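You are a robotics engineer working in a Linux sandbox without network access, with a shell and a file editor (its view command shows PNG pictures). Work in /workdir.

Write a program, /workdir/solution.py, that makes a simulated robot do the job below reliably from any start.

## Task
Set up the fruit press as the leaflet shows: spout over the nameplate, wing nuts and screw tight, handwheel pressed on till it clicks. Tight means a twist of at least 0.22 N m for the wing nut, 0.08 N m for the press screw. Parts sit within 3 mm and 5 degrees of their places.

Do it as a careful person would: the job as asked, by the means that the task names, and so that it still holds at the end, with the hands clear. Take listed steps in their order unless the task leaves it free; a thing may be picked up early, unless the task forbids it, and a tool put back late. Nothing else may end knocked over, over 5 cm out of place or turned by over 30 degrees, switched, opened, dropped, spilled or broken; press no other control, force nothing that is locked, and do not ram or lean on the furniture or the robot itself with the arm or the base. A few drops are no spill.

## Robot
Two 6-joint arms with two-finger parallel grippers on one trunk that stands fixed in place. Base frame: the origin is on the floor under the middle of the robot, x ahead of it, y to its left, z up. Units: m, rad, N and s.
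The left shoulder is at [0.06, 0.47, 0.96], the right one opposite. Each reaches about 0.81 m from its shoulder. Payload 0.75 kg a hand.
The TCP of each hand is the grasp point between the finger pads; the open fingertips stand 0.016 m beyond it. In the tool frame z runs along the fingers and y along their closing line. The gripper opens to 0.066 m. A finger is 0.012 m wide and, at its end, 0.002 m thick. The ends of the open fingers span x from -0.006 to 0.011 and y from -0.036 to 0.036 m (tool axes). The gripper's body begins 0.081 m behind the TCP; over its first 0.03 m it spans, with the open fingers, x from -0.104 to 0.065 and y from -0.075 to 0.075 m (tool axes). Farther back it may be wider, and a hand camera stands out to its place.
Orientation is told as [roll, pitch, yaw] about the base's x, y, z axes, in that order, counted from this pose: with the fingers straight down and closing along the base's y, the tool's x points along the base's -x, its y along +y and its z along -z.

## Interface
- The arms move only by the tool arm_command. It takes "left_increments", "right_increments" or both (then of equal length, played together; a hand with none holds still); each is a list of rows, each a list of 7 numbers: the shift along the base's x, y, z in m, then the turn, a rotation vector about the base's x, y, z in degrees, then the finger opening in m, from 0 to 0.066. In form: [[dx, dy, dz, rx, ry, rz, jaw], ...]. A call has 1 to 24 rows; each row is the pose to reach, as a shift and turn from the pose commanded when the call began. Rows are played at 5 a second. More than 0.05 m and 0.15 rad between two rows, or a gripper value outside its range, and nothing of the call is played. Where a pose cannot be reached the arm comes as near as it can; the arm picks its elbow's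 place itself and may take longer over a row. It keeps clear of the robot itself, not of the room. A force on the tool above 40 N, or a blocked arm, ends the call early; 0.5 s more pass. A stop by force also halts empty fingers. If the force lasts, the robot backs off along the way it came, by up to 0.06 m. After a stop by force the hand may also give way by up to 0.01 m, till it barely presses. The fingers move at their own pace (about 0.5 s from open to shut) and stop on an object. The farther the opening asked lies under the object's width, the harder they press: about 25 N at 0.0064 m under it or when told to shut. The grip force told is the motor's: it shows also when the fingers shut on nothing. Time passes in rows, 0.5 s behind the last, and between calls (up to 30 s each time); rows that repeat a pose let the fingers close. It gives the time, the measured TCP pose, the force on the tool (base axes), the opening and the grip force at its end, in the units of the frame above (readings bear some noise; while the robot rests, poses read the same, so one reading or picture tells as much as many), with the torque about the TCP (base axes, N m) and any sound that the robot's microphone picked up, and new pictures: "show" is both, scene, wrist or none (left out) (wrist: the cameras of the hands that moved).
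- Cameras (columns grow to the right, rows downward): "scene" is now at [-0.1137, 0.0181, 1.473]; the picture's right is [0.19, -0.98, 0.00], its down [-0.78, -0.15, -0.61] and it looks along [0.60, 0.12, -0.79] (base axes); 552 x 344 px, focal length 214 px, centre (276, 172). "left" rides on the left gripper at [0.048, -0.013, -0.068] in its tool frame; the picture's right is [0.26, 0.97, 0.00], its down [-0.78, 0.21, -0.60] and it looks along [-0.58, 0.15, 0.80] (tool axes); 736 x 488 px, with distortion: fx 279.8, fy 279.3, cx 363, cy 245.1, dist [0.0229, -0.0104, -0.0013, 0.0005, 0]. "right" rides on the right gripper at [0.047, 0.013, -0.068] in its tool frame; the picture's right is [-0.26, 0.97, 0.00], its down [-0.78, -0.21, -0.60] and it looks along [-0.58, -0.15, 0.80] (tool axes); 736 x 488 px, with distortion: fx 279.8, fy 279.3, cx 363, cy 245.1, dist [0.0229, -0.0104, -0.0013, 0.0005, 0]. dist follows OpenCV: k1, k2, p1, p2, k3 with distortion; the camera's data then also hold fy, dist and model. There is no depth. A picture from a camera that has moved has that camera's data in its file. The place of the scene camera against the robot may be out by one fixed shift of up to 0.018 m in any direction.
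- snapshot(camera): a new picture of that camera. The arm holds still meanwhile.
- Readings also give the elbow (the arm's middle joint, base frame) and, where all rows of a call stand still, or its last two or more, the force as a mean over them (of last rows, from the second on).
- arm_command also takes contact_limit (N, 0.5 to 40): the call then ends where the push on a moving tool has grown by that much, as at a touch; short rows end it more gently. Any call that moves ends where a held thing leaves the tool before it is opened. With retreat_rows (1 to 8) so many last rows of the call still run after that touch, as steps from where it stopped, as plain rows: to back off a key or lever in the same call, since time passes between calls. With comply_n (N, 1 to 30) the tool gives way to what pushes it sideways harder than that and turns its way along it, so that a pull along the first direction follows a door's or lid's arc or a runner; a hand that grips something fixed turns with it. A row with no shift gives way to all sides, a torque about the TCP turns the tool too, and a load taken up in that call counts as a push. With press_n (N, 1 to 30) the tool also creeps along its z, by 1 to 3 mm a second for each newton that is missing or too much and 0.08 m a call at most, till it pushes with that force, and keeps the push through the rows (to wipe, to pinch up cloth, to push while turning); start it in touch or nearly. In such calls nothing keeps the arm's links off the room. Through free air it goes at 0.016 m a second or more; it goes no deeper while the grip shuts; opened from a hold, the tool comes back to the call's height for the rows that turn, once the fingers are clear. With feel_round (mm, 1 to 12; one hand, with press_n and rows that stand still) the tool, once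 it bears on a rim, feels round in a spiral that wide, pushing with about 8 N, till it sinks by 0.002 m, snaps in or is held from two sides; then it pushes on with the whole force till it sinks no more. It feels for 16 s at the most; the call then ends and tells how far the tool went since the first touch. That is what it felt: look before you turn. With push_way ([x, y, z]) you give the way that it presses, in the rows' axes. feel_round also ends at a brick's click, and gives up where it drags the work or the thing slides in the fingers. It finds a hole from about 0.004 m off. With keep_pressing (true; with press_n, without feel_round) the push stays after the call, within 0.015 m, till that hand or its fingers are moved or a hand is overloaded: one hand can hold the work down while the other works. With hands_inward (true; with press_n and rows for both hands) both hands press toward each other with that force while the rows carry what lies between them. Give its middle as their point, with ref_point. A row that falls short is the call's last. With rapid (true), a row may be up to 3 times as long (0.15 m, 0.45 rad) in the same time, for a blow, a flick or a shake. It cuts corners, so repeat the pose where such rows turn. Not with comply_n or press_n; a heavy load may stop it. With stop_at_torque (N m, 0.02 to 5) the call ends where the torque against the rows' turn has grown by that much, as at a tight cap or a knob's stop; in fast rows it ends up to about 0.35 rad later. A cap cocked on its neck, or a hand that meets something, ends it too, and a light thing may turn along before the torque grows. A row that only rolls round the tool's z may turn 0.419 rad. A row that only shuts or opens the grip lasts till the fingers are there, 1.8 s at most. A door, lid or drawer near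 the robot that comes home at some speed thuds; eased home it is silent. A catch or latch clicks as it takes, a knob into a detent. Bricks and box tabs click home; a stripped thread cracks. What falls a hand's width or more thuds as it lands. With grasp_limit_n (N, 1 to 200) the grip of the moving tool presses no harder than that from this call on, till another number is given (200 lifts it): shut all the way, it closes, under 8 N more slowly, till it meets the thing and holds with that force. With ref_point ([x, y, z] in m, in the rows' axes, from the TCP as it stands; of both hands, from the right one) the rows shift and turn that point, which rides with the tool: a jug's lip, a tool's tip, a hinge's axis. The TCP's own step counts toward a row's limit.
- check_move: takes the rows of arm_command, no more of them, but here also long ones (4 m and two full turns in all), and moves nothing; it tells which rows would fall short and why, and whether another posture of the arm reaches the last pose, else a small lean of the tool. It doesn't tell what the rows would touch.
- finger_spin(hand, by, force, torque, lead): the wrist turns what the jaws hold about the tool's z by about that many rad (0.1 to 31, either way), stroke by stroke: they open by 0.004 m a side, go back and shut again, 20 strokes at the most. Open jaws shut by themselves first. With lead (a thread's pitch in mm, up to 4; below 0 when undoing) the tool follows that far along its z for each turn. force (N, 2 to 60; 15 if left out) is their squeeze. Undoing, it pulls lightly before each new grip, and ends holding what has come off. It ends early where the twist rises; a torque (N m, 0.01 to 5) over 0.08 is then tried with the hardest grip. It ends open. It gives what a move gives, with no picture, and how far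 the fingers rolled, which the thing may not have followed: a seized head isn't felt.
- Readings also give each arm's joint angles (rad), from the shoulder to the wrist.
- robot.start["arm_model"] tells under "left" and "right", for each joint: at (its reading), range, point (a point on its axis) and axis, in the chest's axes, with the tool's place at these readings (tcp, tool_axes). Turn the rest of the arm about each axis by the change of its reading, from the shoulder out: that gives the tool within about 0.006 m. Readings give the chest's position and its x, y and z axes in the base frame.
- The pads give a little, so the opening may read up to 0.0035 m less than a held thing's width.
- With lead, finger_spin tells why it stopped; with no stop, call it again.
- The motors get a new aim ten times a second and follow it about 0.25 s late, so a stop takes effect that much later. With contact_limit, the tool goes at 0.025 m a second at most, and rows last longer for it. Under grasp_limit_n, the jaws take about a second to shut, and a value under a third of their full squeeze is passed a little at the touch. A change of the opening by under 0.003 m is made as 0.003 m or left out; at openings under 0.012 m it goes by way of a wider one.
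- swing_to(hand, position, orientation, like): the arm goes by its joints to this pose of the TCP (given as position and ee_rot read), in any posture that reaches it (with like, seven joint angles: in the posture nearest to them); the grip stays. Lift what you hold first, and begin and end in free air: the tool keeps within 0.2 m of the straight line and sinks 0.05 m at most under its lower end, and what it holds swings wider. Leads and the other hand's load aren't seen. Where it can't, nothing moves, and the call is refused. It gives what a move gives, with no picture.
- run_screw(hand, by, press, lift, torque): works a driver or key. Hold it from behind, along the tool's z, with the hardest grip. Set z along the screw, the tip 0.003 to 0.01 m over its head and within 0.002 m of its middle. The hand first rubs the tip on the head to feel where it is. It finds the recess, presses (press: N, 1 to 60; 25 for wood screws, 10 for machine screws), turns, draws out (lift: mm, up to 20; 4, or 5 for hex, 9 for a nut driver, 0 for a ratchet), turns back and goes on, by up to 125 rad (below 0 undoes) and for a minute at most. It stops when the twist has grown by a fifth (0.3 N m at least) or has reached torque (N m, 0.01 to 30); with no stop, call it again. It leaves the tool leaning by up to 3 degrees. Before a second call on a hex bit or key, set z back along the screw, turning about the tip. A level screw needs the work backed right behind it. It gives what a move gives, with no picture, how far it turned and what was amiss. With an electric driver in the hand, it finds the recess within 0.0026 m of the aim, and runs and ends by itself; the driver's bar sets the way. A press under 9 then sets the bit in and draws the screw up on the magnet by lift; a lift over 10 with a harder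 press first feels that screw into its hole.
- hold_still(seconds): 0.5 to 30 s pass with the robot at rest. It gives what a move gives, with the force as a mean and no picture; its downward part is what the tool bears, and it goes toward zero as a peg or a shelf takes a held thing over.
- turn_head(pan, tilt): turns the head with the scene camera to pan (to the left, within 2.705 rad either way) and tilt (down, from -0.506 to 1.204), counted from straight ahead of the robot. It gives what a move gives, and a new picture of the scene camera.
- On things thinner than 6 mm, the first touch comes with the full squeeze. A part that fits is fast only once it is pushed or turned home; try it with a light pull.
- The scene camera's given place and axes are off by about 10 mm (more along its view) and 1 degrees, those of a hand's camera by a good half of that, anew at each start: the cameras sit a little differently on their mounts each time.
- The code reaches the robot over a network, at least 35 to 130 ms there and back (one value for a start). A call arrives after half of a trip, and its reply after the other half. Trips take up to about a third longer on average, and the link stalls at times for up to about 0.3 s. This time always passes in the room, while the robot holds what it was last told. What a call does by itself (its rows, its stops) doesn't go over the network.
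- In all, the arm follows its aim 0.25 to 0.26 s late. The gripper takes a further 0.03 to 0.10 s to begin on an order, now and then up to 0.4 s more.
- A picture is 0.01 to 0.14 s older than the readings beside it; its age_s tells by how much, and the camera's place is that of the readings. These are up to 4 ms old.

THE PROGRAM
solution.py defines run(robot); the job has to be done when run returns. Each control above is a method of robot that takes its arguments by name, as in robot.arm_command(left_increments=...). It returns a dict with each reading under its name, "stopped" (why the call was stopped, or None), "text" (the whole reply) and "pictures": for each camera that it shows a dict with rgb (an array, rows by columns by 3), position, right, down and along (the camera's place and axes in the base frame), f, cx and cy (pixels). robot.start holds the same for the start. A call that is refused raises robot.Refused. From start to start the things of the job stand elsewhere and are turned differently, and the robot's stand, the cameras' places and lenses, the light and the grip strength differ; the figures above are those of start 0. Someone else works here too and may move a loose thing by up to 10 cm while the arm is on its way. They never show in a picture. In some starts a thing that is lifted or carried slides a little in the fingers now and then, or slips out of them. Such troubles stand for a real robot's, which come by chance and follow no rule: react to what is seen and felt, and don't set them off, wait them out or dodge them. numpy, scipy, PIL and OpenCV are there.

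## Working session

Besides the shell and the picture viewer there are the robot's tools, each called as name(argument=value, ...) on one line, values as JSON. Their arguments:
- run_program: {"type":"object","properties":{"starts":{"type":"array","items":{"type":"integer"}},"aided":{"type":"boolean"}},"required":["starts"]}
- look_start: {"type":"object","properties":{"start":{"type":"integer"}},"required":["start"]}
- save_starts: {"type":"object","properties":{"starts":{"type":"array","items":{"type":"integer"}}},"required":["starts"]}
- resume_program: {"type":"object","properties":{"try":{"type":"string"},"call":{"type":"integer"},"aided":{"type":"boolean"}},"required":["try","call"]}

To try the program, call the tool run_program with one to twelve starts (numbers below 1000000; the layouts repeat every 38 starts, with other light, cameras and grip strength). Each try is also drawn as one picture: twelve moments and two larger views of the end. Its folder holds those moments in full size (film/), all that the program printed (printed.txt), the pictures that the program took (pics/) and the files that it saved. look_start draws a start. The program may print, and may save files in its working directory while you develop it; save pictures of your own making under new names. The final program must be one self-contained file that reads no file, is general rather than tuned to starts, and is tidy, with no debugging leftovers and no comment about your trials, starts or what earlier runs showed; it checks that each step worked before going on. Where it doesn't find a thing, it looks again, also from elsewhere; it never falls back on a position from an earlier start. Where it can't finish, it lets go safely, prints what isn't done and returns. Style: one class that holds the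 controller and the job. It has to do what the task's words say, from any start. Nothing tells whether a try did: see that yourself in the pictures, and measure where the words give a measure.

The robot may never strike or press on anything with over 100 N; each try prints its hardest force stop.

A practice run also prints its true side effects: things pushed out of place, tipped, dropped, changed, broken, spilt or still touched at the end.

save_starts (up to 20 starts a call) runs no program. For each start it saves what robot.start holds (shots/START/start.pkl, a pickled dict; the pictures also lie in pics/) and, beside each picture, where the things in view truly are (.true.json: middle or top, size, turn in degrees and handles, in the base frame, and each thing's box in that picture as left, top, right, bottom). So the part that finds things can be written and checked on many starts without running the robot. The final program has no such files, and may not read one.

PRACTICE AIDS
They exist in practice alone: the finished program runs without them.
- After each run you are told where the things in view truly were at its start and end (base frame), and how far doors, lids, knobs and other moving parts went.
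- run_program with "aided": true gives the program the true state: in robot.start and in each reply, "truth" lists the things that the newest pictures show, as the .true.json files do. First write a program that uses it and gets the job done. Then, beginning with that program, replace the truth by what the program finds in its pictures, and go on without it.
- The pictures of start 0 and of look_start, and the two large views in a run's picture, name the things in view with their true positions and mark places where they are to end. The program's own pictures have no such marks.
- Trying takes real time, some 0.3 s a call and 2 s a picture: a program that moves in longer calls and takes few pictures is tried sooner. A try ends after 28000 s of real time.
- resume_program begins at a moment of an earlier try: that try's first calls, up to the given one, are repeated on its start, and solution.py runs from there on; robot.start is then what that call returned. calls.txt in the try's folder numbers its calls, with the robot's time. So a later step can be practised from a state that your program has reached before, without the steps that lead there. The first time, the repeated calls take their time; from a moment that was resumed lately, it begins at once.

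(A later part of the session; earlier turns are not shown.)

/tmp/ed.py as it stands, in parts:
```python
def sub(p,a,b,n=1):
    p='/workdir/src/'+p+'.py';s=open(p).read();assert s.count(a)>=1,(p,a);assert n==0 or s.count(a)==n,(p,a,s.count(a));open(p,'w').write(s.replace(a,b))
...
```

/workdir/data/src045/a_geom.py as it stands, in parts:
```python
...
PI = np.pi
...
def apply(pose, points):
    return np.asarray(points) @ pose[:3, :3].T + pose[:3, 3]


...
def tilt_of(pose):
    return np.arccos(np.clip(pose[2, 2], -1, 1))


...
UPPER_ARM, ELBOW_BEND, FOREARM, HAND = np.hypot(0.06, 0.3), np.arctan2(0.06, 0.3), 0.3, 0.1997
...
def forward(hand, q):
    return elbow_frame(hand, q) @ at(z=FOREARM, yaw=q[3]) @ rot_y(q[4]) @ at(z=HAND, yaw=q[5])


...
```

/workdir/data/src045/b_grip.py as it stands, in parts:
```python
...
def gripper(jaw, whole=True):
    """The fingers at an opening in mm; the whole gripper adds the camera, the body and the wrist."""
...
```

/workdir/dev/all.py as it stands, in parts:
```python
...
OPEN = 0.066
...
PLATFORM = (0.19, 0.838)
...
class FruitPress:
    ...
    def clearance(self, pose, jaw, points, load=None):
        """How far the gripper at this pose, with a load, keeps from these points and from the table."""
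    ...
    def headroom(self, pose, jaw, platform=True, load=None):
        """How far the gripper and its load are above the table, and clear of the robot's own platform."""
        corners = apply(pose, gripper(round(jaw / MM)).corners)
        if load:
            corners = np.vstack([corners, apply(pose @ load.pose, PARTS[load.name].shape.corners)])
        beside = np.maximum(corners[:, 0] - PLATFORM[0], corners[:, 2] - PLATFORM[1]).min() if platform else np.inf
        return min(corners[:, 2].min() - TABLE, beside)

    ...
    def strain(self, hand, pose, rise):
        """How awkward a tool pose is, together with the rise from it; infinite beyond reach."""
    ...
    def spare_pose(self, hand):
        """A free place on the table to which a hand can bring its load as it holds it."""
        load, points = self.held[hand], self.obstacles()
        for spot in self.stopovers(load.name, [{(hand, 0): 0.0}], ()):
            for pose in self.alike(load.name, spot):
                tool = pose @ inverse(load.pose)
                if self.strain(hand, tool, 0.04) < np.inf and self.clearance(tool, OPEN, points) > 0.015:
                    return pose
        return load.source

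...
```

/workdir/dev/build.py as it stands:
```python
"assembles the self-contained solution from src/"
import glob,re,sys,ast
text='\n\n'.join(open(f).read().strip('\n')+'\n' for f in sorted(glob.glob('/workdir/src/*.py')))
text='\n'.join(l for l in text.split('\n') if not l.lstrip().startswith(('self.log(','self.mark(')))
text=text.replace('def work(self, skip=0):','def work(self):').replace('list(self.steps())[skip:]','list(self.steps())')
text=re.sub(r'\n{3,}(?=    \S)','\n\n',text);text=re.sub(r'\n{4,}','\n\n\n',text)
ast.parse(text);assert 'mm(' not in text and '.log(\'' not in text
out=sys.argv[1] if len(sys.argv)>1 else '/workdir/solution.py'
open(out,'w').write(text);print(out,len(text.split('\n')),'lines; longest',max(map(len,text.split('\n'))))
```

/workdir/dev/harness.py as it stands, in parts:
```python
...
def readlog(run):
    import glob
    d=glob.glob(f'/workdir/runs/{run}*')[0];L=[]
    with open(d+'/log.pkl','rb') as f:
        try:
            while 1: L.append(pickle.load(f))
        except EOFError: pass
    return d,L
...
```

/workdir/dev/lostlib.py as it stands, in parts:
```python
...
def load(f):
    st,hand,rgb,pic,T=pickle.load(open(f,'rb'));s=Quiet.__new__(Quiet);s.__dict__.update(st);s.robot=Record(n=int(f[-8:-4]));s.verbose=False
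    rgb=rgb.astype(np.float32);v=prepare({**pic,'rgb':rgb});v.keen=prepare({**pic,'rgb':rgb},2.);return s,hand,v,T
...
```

View /workdir/runs/045_start340/film.png

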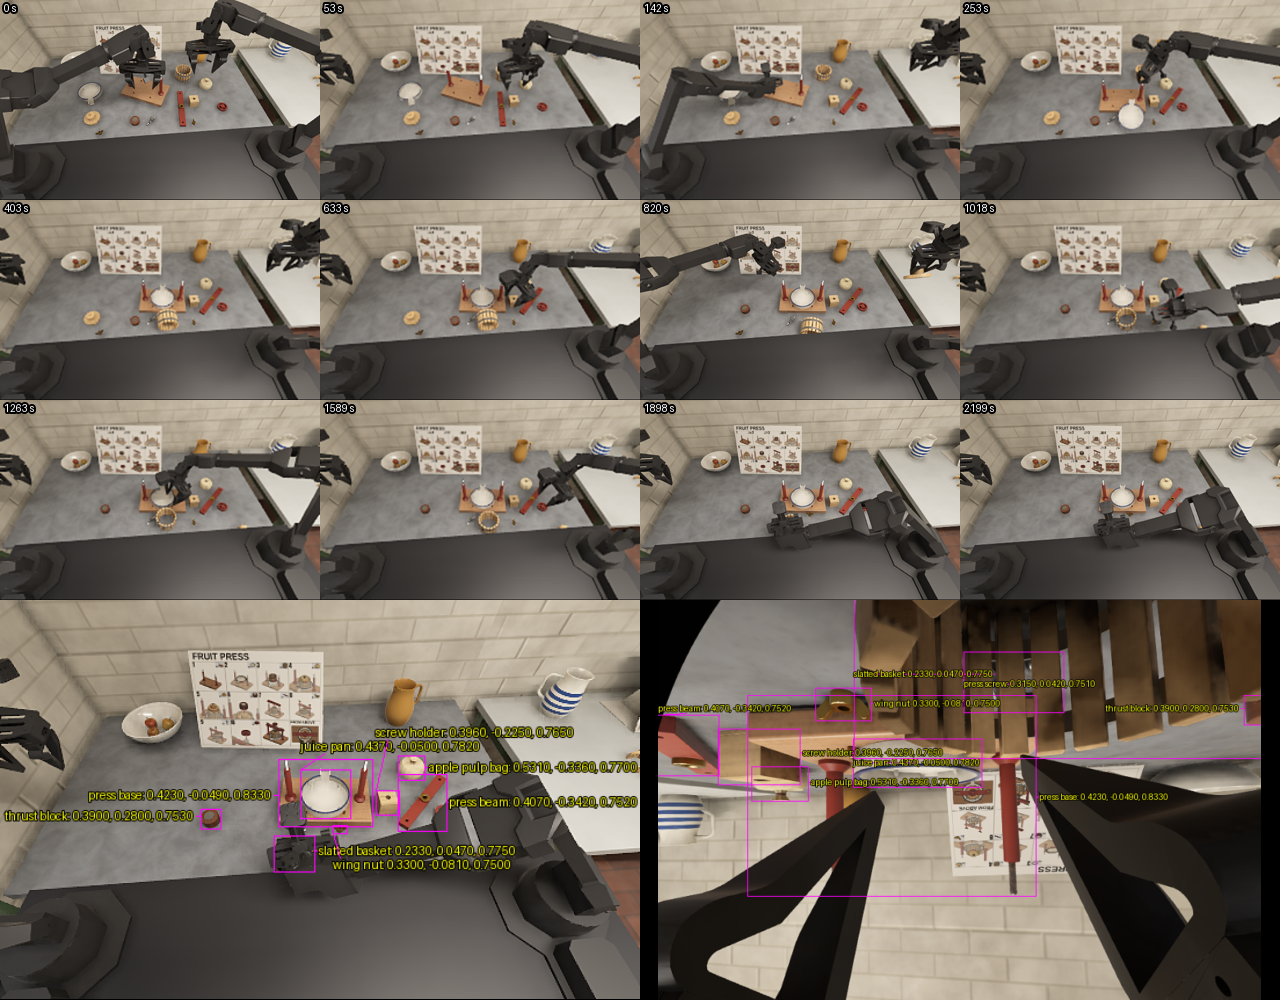

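```bash
cd /workdir/dev; sed -n 140,200p ../src/a_geom.py; cat ../src/b_grip.py; tail -5 ../runs/045_start345/printed.txt; cat > t50.py <<'E'
from core import *
for run,ns in (('045_start340',(371,372,377,836,841,858)),('045_start345',(538,553,941))):
    d,L=readlog(run)
    for n in ns:
        name,kw,r=L[n]
        q=np.delete(r['right_joint angles'],2);T=forward('right',q)
        c=apply(T,gripper(66).corners);b=np.maximum(c[:,0]-PLATFORM[0],c[:,2]-PLATFORM[1])
        print(run,n,T[:3,3],'lean',np.degrees(PI-tilt_of(T)).round(),'wrist',apply(T,[0,0,-HAND]),'mid',apply(T,[0,0,-.13]),'beside',b.min().round(3),c[b.argmin()])
E
python3 t50.py
```

```text
def forward(hand, q):
    return elbow_frame(hand, q) @ at(z=FOREARM, yaw=q[3]) @ rot_y(q[4]) @ at(z=HAND, yaw=q[5])


def forearm_clearance(hand, q, points):
    """How far the forearm keeps from those of the points that are high enough to matter."""
    x, y, z = apply(inverse(elbow_frame(hand, q)), points[points[:, 2] > TABLE + 0.1]).T
    return np.sqrt(x**2 + y**2 + (z - np.clip(z, 0, FOREARM)) ** 2).min(initial=1.0) - 0.035


def backward(hand, pose):
    """The joint angles for a tool pose; beyond reach, those of the stretched arm."""
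    wrist = pose[:3, 3] - HAND * pose[:3, 2] - SHOULDER[hand]
    elbow = np.arccos(np.clip((wrist @ wrist - UPPER_ARM**2 - FOREARM**2) / (2 * UPPER_ARM * FOREARM), -1, 1))
    upper = np.arctan2(np.hypot(*wrist[:2]), wrist[2])
    upper -= np.arctan2(FOREARM * np.sin(elbow), UPPER_ARM + FOREARM * np.cos(elbow))
    waist = np.arctan2(wrist[1], wrist[0])
    rest = (rot_z(waist) @ rot_y(upper + elbow)).T[:3, :3] @ pose[:3, :3]
    return np.array([waist, upper - ELBOW_BEND, elbow + ELBOW_BEND, np.arctan2(rest[1, 2], rest[0, 2]),
                     np.arccos(np.clip(rest[2, 2], -1, 1)), np.arctan2(rest[2, 1], -rest[2, 0])])


def leeway(q):
    """How far the joints are from their limits, the stretched elbow and the straight wrist (rad)."""
    return min((q - LOWEST).min(), (HIGHEST - q).min(), q[2] - ELBOW_BEND - 0.42)


# ---------------------------------------------------------------- shapes (given in mm)


def line(a, b, count, pose=EYE):
    a, b = apply(pose, np.array([a, b]) * MM)
    share = (np.arange(count) + 1.0) / (count + 1)
    return [("edge", np.c_[a + share[:, None] * (b - a), np.tile(unit(b - a), (count, 1))])]


def around(count, gap=0.0):
    """Angles all round, but for a gap of this half angle toward -y."""
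    return gap - PI / 2 + (np.arange(count) + 0.5) / count * (2 * PI - 2 * gap)


def ring(radius, z, count, pose=EYE, gap=0.0):
    c, s = np.cos(around(count, gap)), np.sin(around(count, gap))
    points = apply(pose, np.c_[radius * c, radius * s, np.full(count, z)] * MM)
    return [("edge", np.c_[points, np.c_[-s, c, 0 * c] @ pose[:3, :3].T])]


def underside(items):
    """Edges that count only when they are seen from below; from above they are lost in the shadow."""
    return [("under", points) for _, points in items]


def solid(corners, pose=EYE):
    return [("solid", apply(pose, np.array(corners) * MM))]


def box(x, y, z, pose=EYE):
    return solid(list(itertools.product(x, y, z)), pose)


def flank(r0, z0, r1, z1, count, pose=EYE):
def finger_edges(jaw):
    """The three outline edges of each finger that the hand's camera sees."""
    items = solid(np.eye(4, 3) + 999)
    for side in (-1, 1):
        near, far = (8.8, side * (jaw / 2 + 0.1), 17.35), (-1.15, side * (jaw / 2 - 0.3), 16.55)
        items += line(near, far, 10) + line(near, (18.5, side * (jaw / 2 + 20.2), -30), 30)
        items += line(far, (-17.3, side * (jaw / 2 + 4), -30), 30)
    return model(items)


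@functools.lru_cache(None)
def gripper(jaw, whole=True):
    """The fingers at an opening in mm; the whole gripper adds the camera, the body and the wrist."""
    items = []
    for side in (-1, 1):
        wedge = [(9, 0, 17.4), (9, 1, 17.4), (-1.5, -0.3, 16.8), (-1.5, 1, 16.8),
                 (22, 6.5, -60), (24.6, 33, -60), (-27.6, 6.5, -60), (-27.6, 33, -60)]
        knuckle = [(x, y, z) for y in (14, 43) for x, z in ((-12, -32), (17, -32), (24, -42), (24, -62), (-24, -62))]
        for corners in (wedge, knuckle):
            items += solid([(x, side * (jaw / 2 + y), z) for x, y, z in corners])
    if whole:
        items += box((-30, 30), (-jaw / 2 - 42, jaw / 2 + 42), (-81, -60)) + box((30, 66), (-32, 32), (-100, -60))
        items += box((-104, 65), (-75, 75), (-150, -81)) + box((-35, 35), (-40, 40), (-235, -150))
    return model(items)


get block: the arm was stopped on its way
get screw: the fingers do not get round the screw
get screw: the fingers do not get round the screw
get wheel: not found: wheel
get wheel: the arm was stopped on its way
045_start340 371 [ 0.3178 -0.107   0.8317] lean 37.0 wrist [ 0.2028 -0.076   0.992 ] mid [ 0.243  -0.0868  0.9361] beside 0.031 [ 0.2079 -0.0632  0.869 ]
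045_start340 372 [ 0.3098 -0.1297  0.8333] lean 54.0 wrist [ 0.1509 -0.1061  0.9519] mid [ 0.2064 -0.1144  0.9106] beside 0.001 [ 0.1864 -0.1411  0.8387]
045_start340 377 [ 0.2767 -0.127   0.8458] lean 56.0 wrist [ 0.1108 -0.1144  0.9562] mid [ 0.1687 -0.1188  0.9177] beside -0.007 [ 0.1753 -0.05    0.8312]
045_start340 836 [ 0.2866 -0.0081  0.8246] lean 52.0 wrist [0.1308 0.0086 0.9484] mid [0.1851 0.0028 0.9052] beside -0.013 [0.1772 0.0567 0.8088]
045_start340 841 [0.2659 0.0095 0.8361] lean 54.0 wrist [0.1053 0.0165 0.9545] mid [0.1613 0.0141 0.9132] beside -0.017 [0.1569 0.075  0.8209]
045_start340 858 [0.2562 0.0133 0.8321] lean 51.0 wrist [0.1017 0.0262 0.958 ] mid [0.1556 0.0217 0.914 ] beside -0.024 [0.1663 0.0375 0.8144]
045_start345 538 [ 0.1467 -0.5083  0.9418] lean 7.0 wrist [ 0.1445 -0.4823  1.1398] mid [ 0.1453 -0.4914  1.0706] beside 0.084 [ 0.1765 -0.4916  0.9224]
045_start345 553 [ 0.1458 -0.5085  0.9422] lean 7.0 wrist [ 0.1416 -0.4838  1.1403] mid [ 0.1431 -0.4924  1.0712] beside 0.085 [ 0.1753 -0.4909  0.9231]
045_start345 941 [ 0.1258 -0.4457  0.9551] lean 7.0 wrist [ 0.1059 -0.4591  1.1533] mid [ 0.1129 -0.4544  1.0841] beside 0.098 [ 0.1333 -0.4792  0.936 ]
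```

```bash
cd /workdir/dev; python3 - <<'E'
from ed import *
sub('f_skill','''                if self.strain(hand, tool, 0.04) < np.inf and self.clearance(tool, OPEN, points) > 0.015:
                    return pose''','''                if (self.strain(hand, tool, 0.04) < np.inf and self.clearance(tool, OPEN, points) > 0.015
                        and self.headroom(tool, load.release) > -0.0015):
                    return pose''')
E
cat ../src/e_find.py
```

```text
    # ------------------------------------------------------------ finding things

    def tinted(self, hand, view, name):
        """Spots over the table where the picture has the tint of a part, the likeliest first."""
        spec, back = PARTS[name], inverse(self.tool(hand) @ self.seat(hand))
        spots = np.dstack([*SEARCH_GRID, np.full(SEARCH_GRID[0].shape, TABLE + 0.6 * min(spec.height, 0.05))])
        seen = apply(back, spots)
        pixels, shown = project(view, seen), in_sight(view, seen) & (np.linalg.norm(seen, axis=2) < 0.55)
        colours = sample(cv2.GaussianBlur(view.rgb, (0, 0), 1.2), pixels)
        table = colours[::5, ::5][shown[::5, ::5] & self.unhidden(hand, view, None, seen[::5, ::5], 0.005)]
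        table = table[table.mean(1) > 0.5 * view.rgb.mean()]
        if len(table) < 20:
            return []
        view.table = commonest(table)
        r, g, b = np.moveaxis(colours / view.table, 2, 0)
        total = r + g + b + 0.1
        tints = np.dstack([np.log(total / 3), (r - g) / total, (g - b) / total])
        like = shown * np.exp(-0.5 * (((tints - spec.tint) / (0.4, 0.025 + 0.15 * spec.tint[1], 0.03)) ** 2).sum(2))
        if name == "screw":
            busy = cv2.GaussianBlur(np.linalg.norm(view.grain, axis=2), (0, 0), 5)
            like *= 2 * sample(busy - np.linalg.norm(cv2.GaussianBlur(view.grain, (0, 0), 5), axis=2), pixels)
        else:
            like *= 1 - np.exp(-0.5 * ((tints / (0.25, 0.012, 0.012)) ** 2).sum(2))
        like = cv2.GaussianBlur(like, (0, 0), max(0.45 * np.sqrt(spec.area), 0.5 * spec.radius) / SEARCH_STEP)
        peaks = (like == cv2.dilate(like, np.ones((7, 7)))) & (like > 0.04)
        spots = spots[peaks][np.argsort(-like[peaks])]
        return spots[self.unhidden(hand, view, name, apply(back, spots), 0.004 * (name != "base") - 0.001)]

    def guesses(self, hand, view, name, spots, rest):
        """Poses in this rest on the table, near these spots, in which a part matches the picture; the best first."""
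        spec, camera, found = PARTS[name], self.tool(hand) @ self.seat(hand), []
        fingers, view = self.screens(hand, name)[:1], blurred(view, name, 0.6)
        period = max(spec.period, 0.01) if abs(rest[2, 2]) > 0.99 else 2 * PI
        for spot in spots:
            slide = int((0.012 + 0.35 * spec.radius) * view.focal[0] / np.linalg.norm(spot - camera[:3, 3]))
            tried = [best_shift(view, spec.shape, inverse(camera) @ at(*spot[:2], TABLE, yaw) @ rest, slide, fingers)
                     for yaw in np.arange(0, period, min(0.012 / spec.radius, 0.3))]
            for pose, match in sorted(tried, key=lambda option: -option[1])[:2]:
                flat = camera @ pose @ inverse(rest)
                ray = flat[:3, 3] - camera[:3, 3]
                found.append((match, at(*camera[:3, 3] + ray * (TABLE - camera[2, 3]) / ray[2], yaw_of(flat)) @ rest))
        return [pose for match, pose in sorted(found, key=lambda option: -option[0])]

    def relief(self, corner, count):
        """The heights of the table and of the known things, on a square grid from this corner."""
        heights = np.full((count, count), TABLE, np.float32)
        solids = [apply(pose, corners) for name, pose in self.where.items() for corners in PARTS[name].shape.solids]
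        for corners in sorted(solids, key=lambda corners: corners[:, 2].max()):
            hull = cv2.convexHull(((corners[:, 1::-1] - corner[::-1]) / PERCH_STEP).round().astype(np.int32))
            cv2.fillConvexPoly(heights, hull, float(corners[:, 2].max()))
        return cv2.erode(heights, np.ones((2, 2)))

    def perches(self, name):
        """Where a lost part may have come to rest on or against the known things: for each attitude, the places
        at which it lies about as low as it can."""
        spec, count, margin = PARTS[name], 90, 36
        corner = self.lost[name][:2] - PERCH_STEP * (count / 2 + margin)
        heights, cloud = self.relief(corner, count + 2 * margin), spec.shape.cloud[::len(spec.shape.cloud) // 300 + 1]
        attitudes = [lean @ at(z=-spec.height / 2, yaw=yaw) @ spec.rest
                     for lean in LEANS for yaw in np.arange(0, max(spec.period, 0.01), PI / 8)]
        levels = np.zeros((len(attitudes), count, count), np.float32)
        for level, attitude in zip(levels, attitudes):
            points = apply(attitude, cloud)
            for (i, j), z in zip((points[:, :2] / PERCH_STEP).round().astype(int) + margin, points[:, 2].tolist()):
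                np.maximum(level, heights[i:i + count, j:j + count] - z, out=level)
        resting = (levels < levels.min(0) + 0.003) & (levels.min(0) > TABLE + spec.height / 2 + 0.002)
        return [(attitude, np.c_[corner + PERCH_STEP * (np.argwhere(cells) + margin), level[cells]])
                for attitude, level, cells in zip(attitudes, levels, resting) if cells.any()]

    def perched_guesses(self, hand, view, name):
        """The perches, seen from above, at which a lost part matches the picture best."""
        spec, camera, found, poses = PARTS[name], self.tool(hand) @ self.seat(hand), [], []
        grain = blurred(view, name, 1.4).grain
        for attitude, places in self.perches(name):
            toward = camera[:3, 3] - places
            facing = toward @ (attitude @ inverse(spec.rest))[:3, 2] > 0.35 * np.linalg.norm(toward, axis=1)
            places = places[facing & in_sight(view, apply(inverse(camera), places))]
            sectors = (np.arctan2(*(camera[:2, 3] - places[:, :2]).T) // 0.6).astype(int)
            for some in (places[sectors == sector] for sector in set(sectors)):
                eye = apply(inverse(at(*some.mean(0)) @ attitude), camera[:3, 3])
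                edges = contour(spec.pattern, eye)
                edges = edges[np.isfinite(edges[:, 0])][::len(edges) // 250 + 1]
                edges = edges[~hidden(spec.pattern, edges[:, :3], eye, -0.0002)]
                a, b = (project(view, apply(inverse(camera), some[:, None] + apply(attitude, edges[:, :3] + way * edges[:, 3:])))
                        for way in (0, MM))
                across = 2 * np.arctan2((b - a)[..., 0], (a - b)[..., 1])
                match = (sample(grain, a, cv2.BORDER_CONSTANT) * np.dstack([np.cos(across), np.sin(across)])).sum(2).mean(1)
                found.append((match.max(), at(*some[match.argmax()]) @ attitude))
        for _, pose in sorted(found, key=lambda option: -option[0]):
            if len(poses) < 8 and all(np.linalg.norm(between(pose, other)[:3]) > 0.01 for other in poses):
                poses.append(pose)
        return poses

    def lay_flat(self, name, pose, doubt):
        """Takes a part to lie on the table, about in this pose."""
        rest = nearest_rest(name, pose)
        pose = pose @ inverse(rest)
        turn = min(15 * doubt, 0.25 if PARTS[name].period or abs(rest[2, 2]) < 0.99 else 0.075)
        self.note(name, at(*pose[:2, 3], TABLE, yaw_of(pose)) @ rest, [doubt, doubt, 0.0004, 0.003, 0.003, turn], rest)

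    def glint(self, hand, view, pose):
        """How far the screw at this pose in the camera shows light and shade, with plain table all round it."""
        angle = np.arange(40) * PI / 20
        around = apply(pose @ inverse(LYING), np.c_[0.052 * np.cos(angle), 0.034 * np.sin(angle), 0 * angle])
        shown, pixels = self.unhidden(hand, view, "screw", around, 0.004), project(view, around)[None]
        colour = np.log((sample(cv2.GaussianBlur(view.rgb, (0, 0), 2), pixels)[0] + 1) / view.table)
        calm = sample(cv2.GaussianBlur(view.slope, (0, 0), 2), pixels)[0] < 1.5 + 2 * np.percentile(view.slope, 25)
        plain = shown & calm & (np.abs(colour.mean(1)) < 0.4) & (np.ptp(colour, axis=1) < 0.12)
        body = np.mgrid[0:0.001, -0.004:0.0041:0.002, 0:0.064:0.002].reshape(3, -1).T
        dark, light = np.percentile(sample(view.tones, project(view, apply(pose, body))[None])[0, :, 0], [5, 95])
        return min(1, plain.sum() / max(0.7 * shown.sum(), 6)) * min(1, (light - dark) / (0.55 * view.table.mean()))

    def bore_shows(self, view, pose):
        """Whether the underside of a part at this pose in the camera shows the dark hole in its middle."""
        angle = np.arange(12) * PI / 6
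        points = np.array([np.c_[radius * np.cos(angle), radius * np.sin(angle), 0 * angle] for radius in (0.002, 0.0085)])
        middle, around = np.median(sample(view.tones, project(view, apply(pose, points)))[..., 0], 1)
        return middle < 0.7 * around

    def best_find(self, hand, view, name, poses, aslant=False):
        """The best fit of a part near these poses on the table, or near these poses on top of something."""
        spec, best, before = PARTS[name], Record(quality=0.0), (dict(self.where), self.spread.copy())
        for pose in poses:
            if aslant:
                self.note(name, pose, STRAY)
            else:
                self.lay_flat(name, pose, 0.005)
            fit = self.match(hand, view, name, aslant)
            shown = 0.45 if name == "base" else 0.7 if aslant else 0.8
            fit.aslant, fit.quality = aslant, (fit.score + fit.likeness) * min(1, fit.share / shown)
            if aslant and fit.count:
                _, _, pixels, normals = visible_edges(view, spec.pattern, fit.pose, self.screens(hand, name)[:1])
                from_above = unit((spec.rest @ inverse(fit.pose))[:3, 3])[2] > 0.4 and len(pixels) > 0
                fit.quality *= from_above and min(1, agreement(blurred(view, name, 1.4), pixels[None], normals)[0] / 0.3)
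                fit.quality *= 0.9 if spec.rough > 1 else 1.0
            elif name == "screw":
                fit.quality *= self.glint(hand, view, fit.pose)
            if pose[2, 2] < -0.99 and name not in NUTS:
                fit.quality *= 1.2 if self.bore_shows(view, fit.pose) else 0.5
            best = max(best, fit, key=lambda option: option.quality)
        self.where, self.spread = before
        return best

    def mistaken(self, hand, view, find):
        """Whether a known part shows where this one seems to be; one that does not show there counts as lost."""
        under = ["base"] + self.fitted if find.aslant else []
        for other, pose in list(self.where.items()):
            if other not in under + [find.name] and np.linalg.norm(pose[:3, 3] - find.spot) < 0.018:
                if PARTS[other].rough <= PARTS[find.name].rough and self.match(hand, view, other).score > 0.6:
                    return True
                if other != "base":
                    self.lose(other, find.spot)
        return False

    def search(self, hand, view, name, centre=UP, radius=np.inf):
        """Looks for a part on the table, or within a radius; for a lost one also on top of other things.  A doubtful
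        find is kept as a hint, and counts once a close look from elsewhere bears it out."""
        spec, camera = PARTS[name], self.tool(hand) @ self.seat(hand)
        hints = [hint for hint in self.hints if hint.name == name and hint.quality > 0.85 * spec.sure]
        spots = [spot for spot in self.tinted(hand, view, name) if np.hypot(*(spot - centre)[:2]) < radius]
        poses = self.guesses(hand, view, name, spots[:3 if spec.radius > 0.06 else 6], spec.rest)
        fallen = [self.guesses(hand, view, name, spots[:3], rest)[:3] for rest in spec.falls if name in self.lost]
        best = self.best_find(hand, view, name, sum(fallen, poses[:5]))
        if name in self.lost and best.quality < 0.9 * spec.sure:
            perched = [hint.pose for hint in hints if hint.aslant][-2:] + self.perched_guesses(hand, view, name)
            best = max(best, self.best_find(hand, view, name, perched, True), key=lambda option: option.quality)
        self.log('search', hand, name, round(best.quality, 2), (camera @ best.pose)[:3, 3].round(3) if best.quality else '', best.quality and (best.aslant, np.degrees(tilt_of(camera @ best.pose)).round()))
        if best.quality < spec.sure * (0.7 if best.quality and best.aslant else 0.35):
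            return False
        find = Record(name=name, quality=best.quality, aslant=best.aslant, pose=camera @ best.pose,
                      spot=(camera @ best.pose)[:3, 3], eye=camera[:3, 3])
        borne_out = np.linalg.norm(best.pose[:3, 3]) < 0.35 and any(
            np.linalg.norm(hint.spot - find.spot) < 0.008 and np.linalg.norm(hint.eye - find.eye) > 0.04 for hint in hints)
        if best.quality < spec.sure * (0.85 if borne_out else np.inf if best.aslant else 1.0):
            self.hints.append(find)
            return False
        if self.mistaken(hand, view, find):
            return False
        if best.aslant:
            self.note(name, find.pose, 2 * STRAY)
        else:
            self.lay_flat(name, find.pose, 0.1)
        expected = self.expect(hand, name)
        self.learn(expected, fit_edges(suited(view, name), spec.shape, best.pose, expected.pose, np.linalg.inv(expected.spread),
                                       self.screens(hand, name), [2 * spec.rough]))
        self.lost.pop(name, None)
        return True

    def missing(self):
        carried = [load.name for load in self.held.values() if load]
        return [name for name in PARTS if name not in self.where and name not in carried]

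    def scan(self, hand):
        """Takes a picture, checks the known parts in it and looks for the others."""
        view = self.picture(hand)
        for name in [name for name in PARTS if name in self.where]:
            fit = self.sight(hand, view, name, 0.68)
            if name == "base" and fit.good and not self.fitted:
                self.votes += self.nameplate_vote(hand, view, fit)
        for name in self.missing():
            self.search(hand, view, name)
        return view

    def look_at(self, hand, spot, reach, turn, lean, spin=0.0):
        """Goes where the camera shows a spot from about this side; tells whether it could."""
        for more in (0.0, 0.2, 0.4, 0.6):
            pose = self.viewpoint(hand, spot, reach, self.bearing(hand, spot) + turn, lean + more, spin)
            if leeway(self.angles_for(hand, pose)) > 0 and self.headroom(pose, OPEN) > 0.03:
                points = self.obstacles()
                if min(self.clearance(pose, OPEN, points), forearm_clearance(hand, backward(hand, pose), points)) > 0.025:
                    self.stand_by(hand)
                    self.jaw[hand] = OPEN
                    self.travel(hand, pose)
                    return True
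        return False

    def look_for(self, name, spot, reach):
        """Looks at a spot from several sides, till the part is found."""
        spot = np.array([*spot[:2], max(spot[2], TABLE + 0.01)])
        for turn, lean in ((0.0, 0.15), (0.8, 0.35), (-0.8, 0.35)):
            if name not in self.where and self.look_at(self.nearest(spot), spot, reach, turn, lean):
                self.scan(self.nearest(spot))

    def overview(self, whole):
        """Passes over the table with both hands; unless the whole is asked for, only while something is missing,
        and each time from somewhat other places."""
        for hand, side in zip(HANDS, (1, -1)):
            for x, y, lean in OVERVIEW:
                if whole or self.missing():
                    dx, dy, turn = self.chance.uniform(-1, 1, 3) * (0.025, 0.05, 0.5) * (not whole)
                    self.stand_by(hand)
                    self.jaw[hand] = OPEN
                    self.travel(hand, pointing((x + dx, side * y + dy, 1.05), -0.26 * side, lean, turn))
                    self.scan(hand)

    def follow_hints(self):
        """Takes a closer look at the doubtful finds of the parts that are still missing; new ones come first."""
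        def promise(hint):
            return hint.quality - 0.3 * sum(np.linalg.norm(hint.spot - spot) < 0.03 for spot in self.followed)

        for name in self.missing():
            seen = []
            for hint in sorted((hint for hint in self.hints if hint.name == name), key=promise, reverse=True):
                among = hint.spot[0] < min([0.3] + [pose[0, 3] for pose in self.where.values()]) + 0.44
                if among and len(seen) < 3 and all(np.linalg.norm(hint.spot - spot) > 0.05 for spot in seen):
                    seen.append(hint.spot)
                    self.look_for(name, hint.spot, 0.24 + PARTS[name].radius)
            self.followed += seen
        self.hints = []

    def lose(self, name, spot):
        self.where.pop(name, None)
        self.lost[name] = np.array([*spot[:2], TABLE])

    def find_missing(self):
        """Finds what has been moved or dropped: first near where it was, then anywhere."""
        for name, spot in list(self.lost.items()):
            self.look_for(name, spot, 0.3)
        self.follow_hints()
        self.overview(False)
        self.follow_hints()
        need(not self.missing(), "not found: " + ", ".join(self.missing()))

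    def survey(self):
        """Finds all parts, and with them calibrates both arms."""
        if not self.where:
            for hand in HANDS:
                self.swing(hand, PARKED[hand])
            self.overview(True)
        self.find_missing()
        rims = np.vstack([apply(pose, PARTS[name].footprint)[:, :2] for name, pose in self.where.items()])
        low, high = rims.min(0) - 0.03, rims.max(0) + 0.03
        front = self.front_edge(low[0] + 0.03) if low[0] > PLATFORM[0] + 0.01 else 0.0
        self.table = np.array([max(front, PLATFORM[0] + 0.01), low[1]]), np.minimum(high, (low[0] + 0.43, 1))

    def front_edge(self, inside):
        """Where the table ends toward the robot, going by its colour from a line that is still on it."""
        hand = HANDS[1]
        self.stand_by(hand)
        self.travel(hand, pointing((0.26, -0.15, 1.05), 0.26))
        view = self.picture(hand)
        x, y = np.mgrid[inside + 0.06:inside - 0.12:-0.003, -0.4:0.1:0.005]
        seen = apply(inverse(self.tool(hand) @ self.seat(hand)), np.dstack([x, y, np.full(x.shape, TABLE)]))
        shown = self.unhidden(hand, view, None, seen, 0.005)
        colours = np.log(sample(cv2.GaussianBlur(view.rgb, (0, 0), 1.2), project(view, seen)) + 1)
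        colours -= np.median(colours[shown & (x > inside)], 0)
        plain = shown & (np.abs(colours.mean(2)) < 0.5) & (np.ptp(colours, axis=2) < 0.12)
        ended = (x[:, 0] < inside) & (plain.sum(1) <= 0.5 * shown.sum(1))
        return x[ended.argmax(), 0] + 0.003 if ended.any() else inside - 0.03

    def nameplate_vote(self, hand, view, fit):
        """Above zero if the base's side in view bears out that the nameplate is toward the base's -y, else below."""
        side = np.sign(inverse(fit.pose)[1, 3])
        x, z = np.meshgrid(np.arange(-0.11, 0.111, 0.001), np.arange(0.008, 0.021, 0.001))
        face = np.dstack([x, np.full(x.shape, side * 0.0794), z])
        pixels, shown = project(view, apply(fit.pose, face)), self.unhidden(hand, view, "base", apply(fit.pose, face[6]), 0.002)
        middle, ends = shown & (np.abs(x[0]) < 0.035), shown & (np.abs(x[0]) > 0.055)
        tall = np.linalg.norm(pixels[0, 110] - pixels[-1, 110])
        squareness = side * unit(inverse(fit.pose)[:3, 3] - face[6, 110])[1]
        if squareness < 0.15 or middle.sum() < 50 or ends.sum() < 20 or tall < 2:
            return 0.0
        tone = sample(view.tones, pixels)[..., 0].mean(0)
        plainness = np.clip((tone[middle].mean() / np.median(tone[ends]) - 0.89) / 0.08, -1, 1)
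        return side * plainness * min(1, squareness / 0.3)

    def face_base(self):
        """Studies the base with both cameras, and turns its frame so that the nameplate is toward its -y."""
        for hand in HANDS:
            base, good = self.where["base"], 0
            middle = apply(base, [0, 0, 0.06])
            across = wrap(yaw_of(base) + PI / 2 - self.bearing(hand, middle), PI)
            face = apply(base, [0, 0.079 * np.sign(np.sin(yaw_of(base) - self.bearing(hand, middle) - across)), 0.02])
            for view in ((face, 0.3, across, 0.3), (middle, 0.25, 0, 0.15), (face, 0.26, across / 2, 0.45),
                         (middle, 0.27, -0.9 * np.sign(across), 0.5), (face, 0.24, across, 0.6), (middle, 0.26, 0, 0.3, 1.5)):
                if (good < 3 or abs(self.votes) < 2) and self.look_at(hand, *view):
                    picture = self.picture(hand)
                    fit = self.sight(hand, picture, "base", 0.68)
                    good += fit.good
                    self.votes += self.nameplate_vote(hand, picture, fit) if fit.good else 0.0
                    self.log('votes', self.votes)
            need(good >= 2, "the base is not seen well")
        need(abs(self.votes) > 0.9, "the nameplate is not found")
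        if self.votes < 0:
            self.restate("base", rot_z(PI))
            self.votes = -self.votes
```

```bash
cd /workdir; awk '$1>=395 && $1<=500' runs/045_start344/dev.txt | cut -c1-170 | grep -v " sight \| settle" | head -70; cat src/b_parts.py | sed -n 1,190p | grep -n "block" 
```

```text
396 MARK plateg 798.6 [([132.0, -82.0, 46.0], 0.814, 38)]
396 GOT plate
400 hold plate 0.81 114 [ 0.2 -0.3 -0.4 -0.4 -2.4 -0. ] w 0.0409
402 hold plate 0.84 115 [ 0.1 -0.   0.   0.1 -0.3  0. ] w 0.0409
406 descend 4 [ 0.7 -0.6 -0.1 -0.2 -0.  -0.1] [-3.2  0.4  0.5]
412 descend 6 [ 0.8 -0.3 10.1 -0.1 -0.3  0.4] [-1.4  0.   8.7]
418 MARK itc 825.3 []
418 PLAN block left last 0.06 lean 0.0 drawback 0.0 0.5 s
426 descend 3 [-1.1 -0.   0.3  0.2  0.2  0.4] [-0.9  0.6  0.8]
428 MARK blockg 838.3 [([290.3, 49.4, 140.0], 0.785, 0)]
428 GOT block
430 STOP ['heard: thud']
433 DROP block over [0.45 0.14 0.92] [([0.552, 0.126, 0.753], 180)]
439 MARK itc 853.6 []
441 search left block 2.14 [0.55  0.132 0.766] (False, np.float64(180.0))
441 RIGHT block left 17.7 [180.  72.] [0.43 0.4 ]
450 descend 4 [0.1 0.4 0.6 0.1 0.2 0.2] [1.  0.  0.4]
453 hold block 1.0 66 [-0.2 -0.1  0.6  1.1  0.7 -0.1] w 0.0484
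456 hold block 0.83 65 [ 0.1 -0.   0.2  0.  -0.3  0. ] w 0.0484
460 descend 4 [ 0.1 -0.8 -0.8  0.1 -0.2 -0.1] [ 0.5 -0.4  1.2]
463 descend 3 [ 0.4  0.3 -0.6  0.2 -0.1  0.3] [-2.8 -0.4  0.9]
468 search left block 1.14 [0.408 0.37  0.765] (False, np.float64(90.0))
470 search left block 1.36 [0.419 0.393 0.765] (False, np.float64(90.0))
472 search left block 1.19 [0.418 0.392 0.765] (False, np.float64(90.0))
474 search left block 1.18 [0.408 0.37  0.765] (False, np.float64(90.0))
476 search left block 1.36 [0.419 0.393 0.765] (False, np.float64(90.0))
478 search left block 1.04 [0.418 0.392 0.765] (False, np.float64(90.0))
480 search left block 1.18 [0.408 0.371 0.765] (False, np.float64(90.0))
482 search left block 1.42 [0.417 0.394 0.765] (False, np.float64(90.0))
484 search left block 0.72 [0.567 0.357 0.765] (False, np.float64(90.0))
486 search left block 1.1 [0.409 0.371 0.765] (False, np.float64(90.0))
488 search left block 1.26 [0.408 0.37  0.765] (False, np.float64(90.0))
490 search left block 1.09 [0.407 0.37  0.765] (False, np.float64(90.0))
493 search right block 1.26 [ 0.71  -0.094  0.765] (False, np.float64(90.0))
495 search right block 1.17 [ 0.704 -0.146  0.765] (False, np.float64(90.0))
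497 search right block 1.27 [ 0.214 -0.18   0.765] (False, np.float64(90.0))
499 search right block 0.58 [ 0.207 -0.496  0.765] (False, np.float64(90.0))
57:def block_shape():
182:    "block": part(block_shape(), (-0.35, 0.14, 0.05), 1.6, 0, 112, 12, BLOCK_GRASPS, falls=(90, 180)),
```

```bash
cd /workdir; python3 dev/build.py; python3 -m pyflakes solution.py 2>/dev/null | head; grep -n "#" solution.py | cut -c1-170; grep -n "open(\|pickle\|truth\|print(" solution.py; python3 -c "import time;t=time.time();import solution;print(time.time()-t)"; cp solution.py data/sol046.py
```

```text
/workdir/solution.py 2222 lines; longest 137
31:# ---------------------------------------------------------------- poses
126:# ---------------------------------------------------------------- arms
167:# ---------------------------------------------------------------- shapes (given in mm)
502:# ---------------------------------------------------------------- pictures
688:# ---------------------------------------------------------------- the job
691:# The parts that have play in their places.
693:# What a part is centred on: the mate, the height on it, and how far that counts against the base's middle.
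700:# Each part in all the ways it may stand on the base, as a cloud of points.
715:# An arm's unknowns: its joints' offsets, the camera's seat, and a remainder that passes.
747:    # ------------------------------------------------------------ readings and calibration
860:    # ------------------------------------------------------------ looking
931:    # ------------------------------------------------------------ moving
1030:    # ------------------------------------------------------------ keeping clear
1122:    # ------------------------------------------------------------ finding things
1446:    # ------------------------------------------------------------ taking and setting down
1713:    # ------------------------------------------------------------ drawing the base within reach
1915:    # ------------------------------------------------------------ the steps of the job
2138:    # ------------------------------------------------------------ the whole job
2184:                print(f"{title}: {trouble}")
2217:        print("Not done: " + "; ".join(title for title, _ in steps) if steps else "The fruit press is set up.")
0.7283360958099365
```

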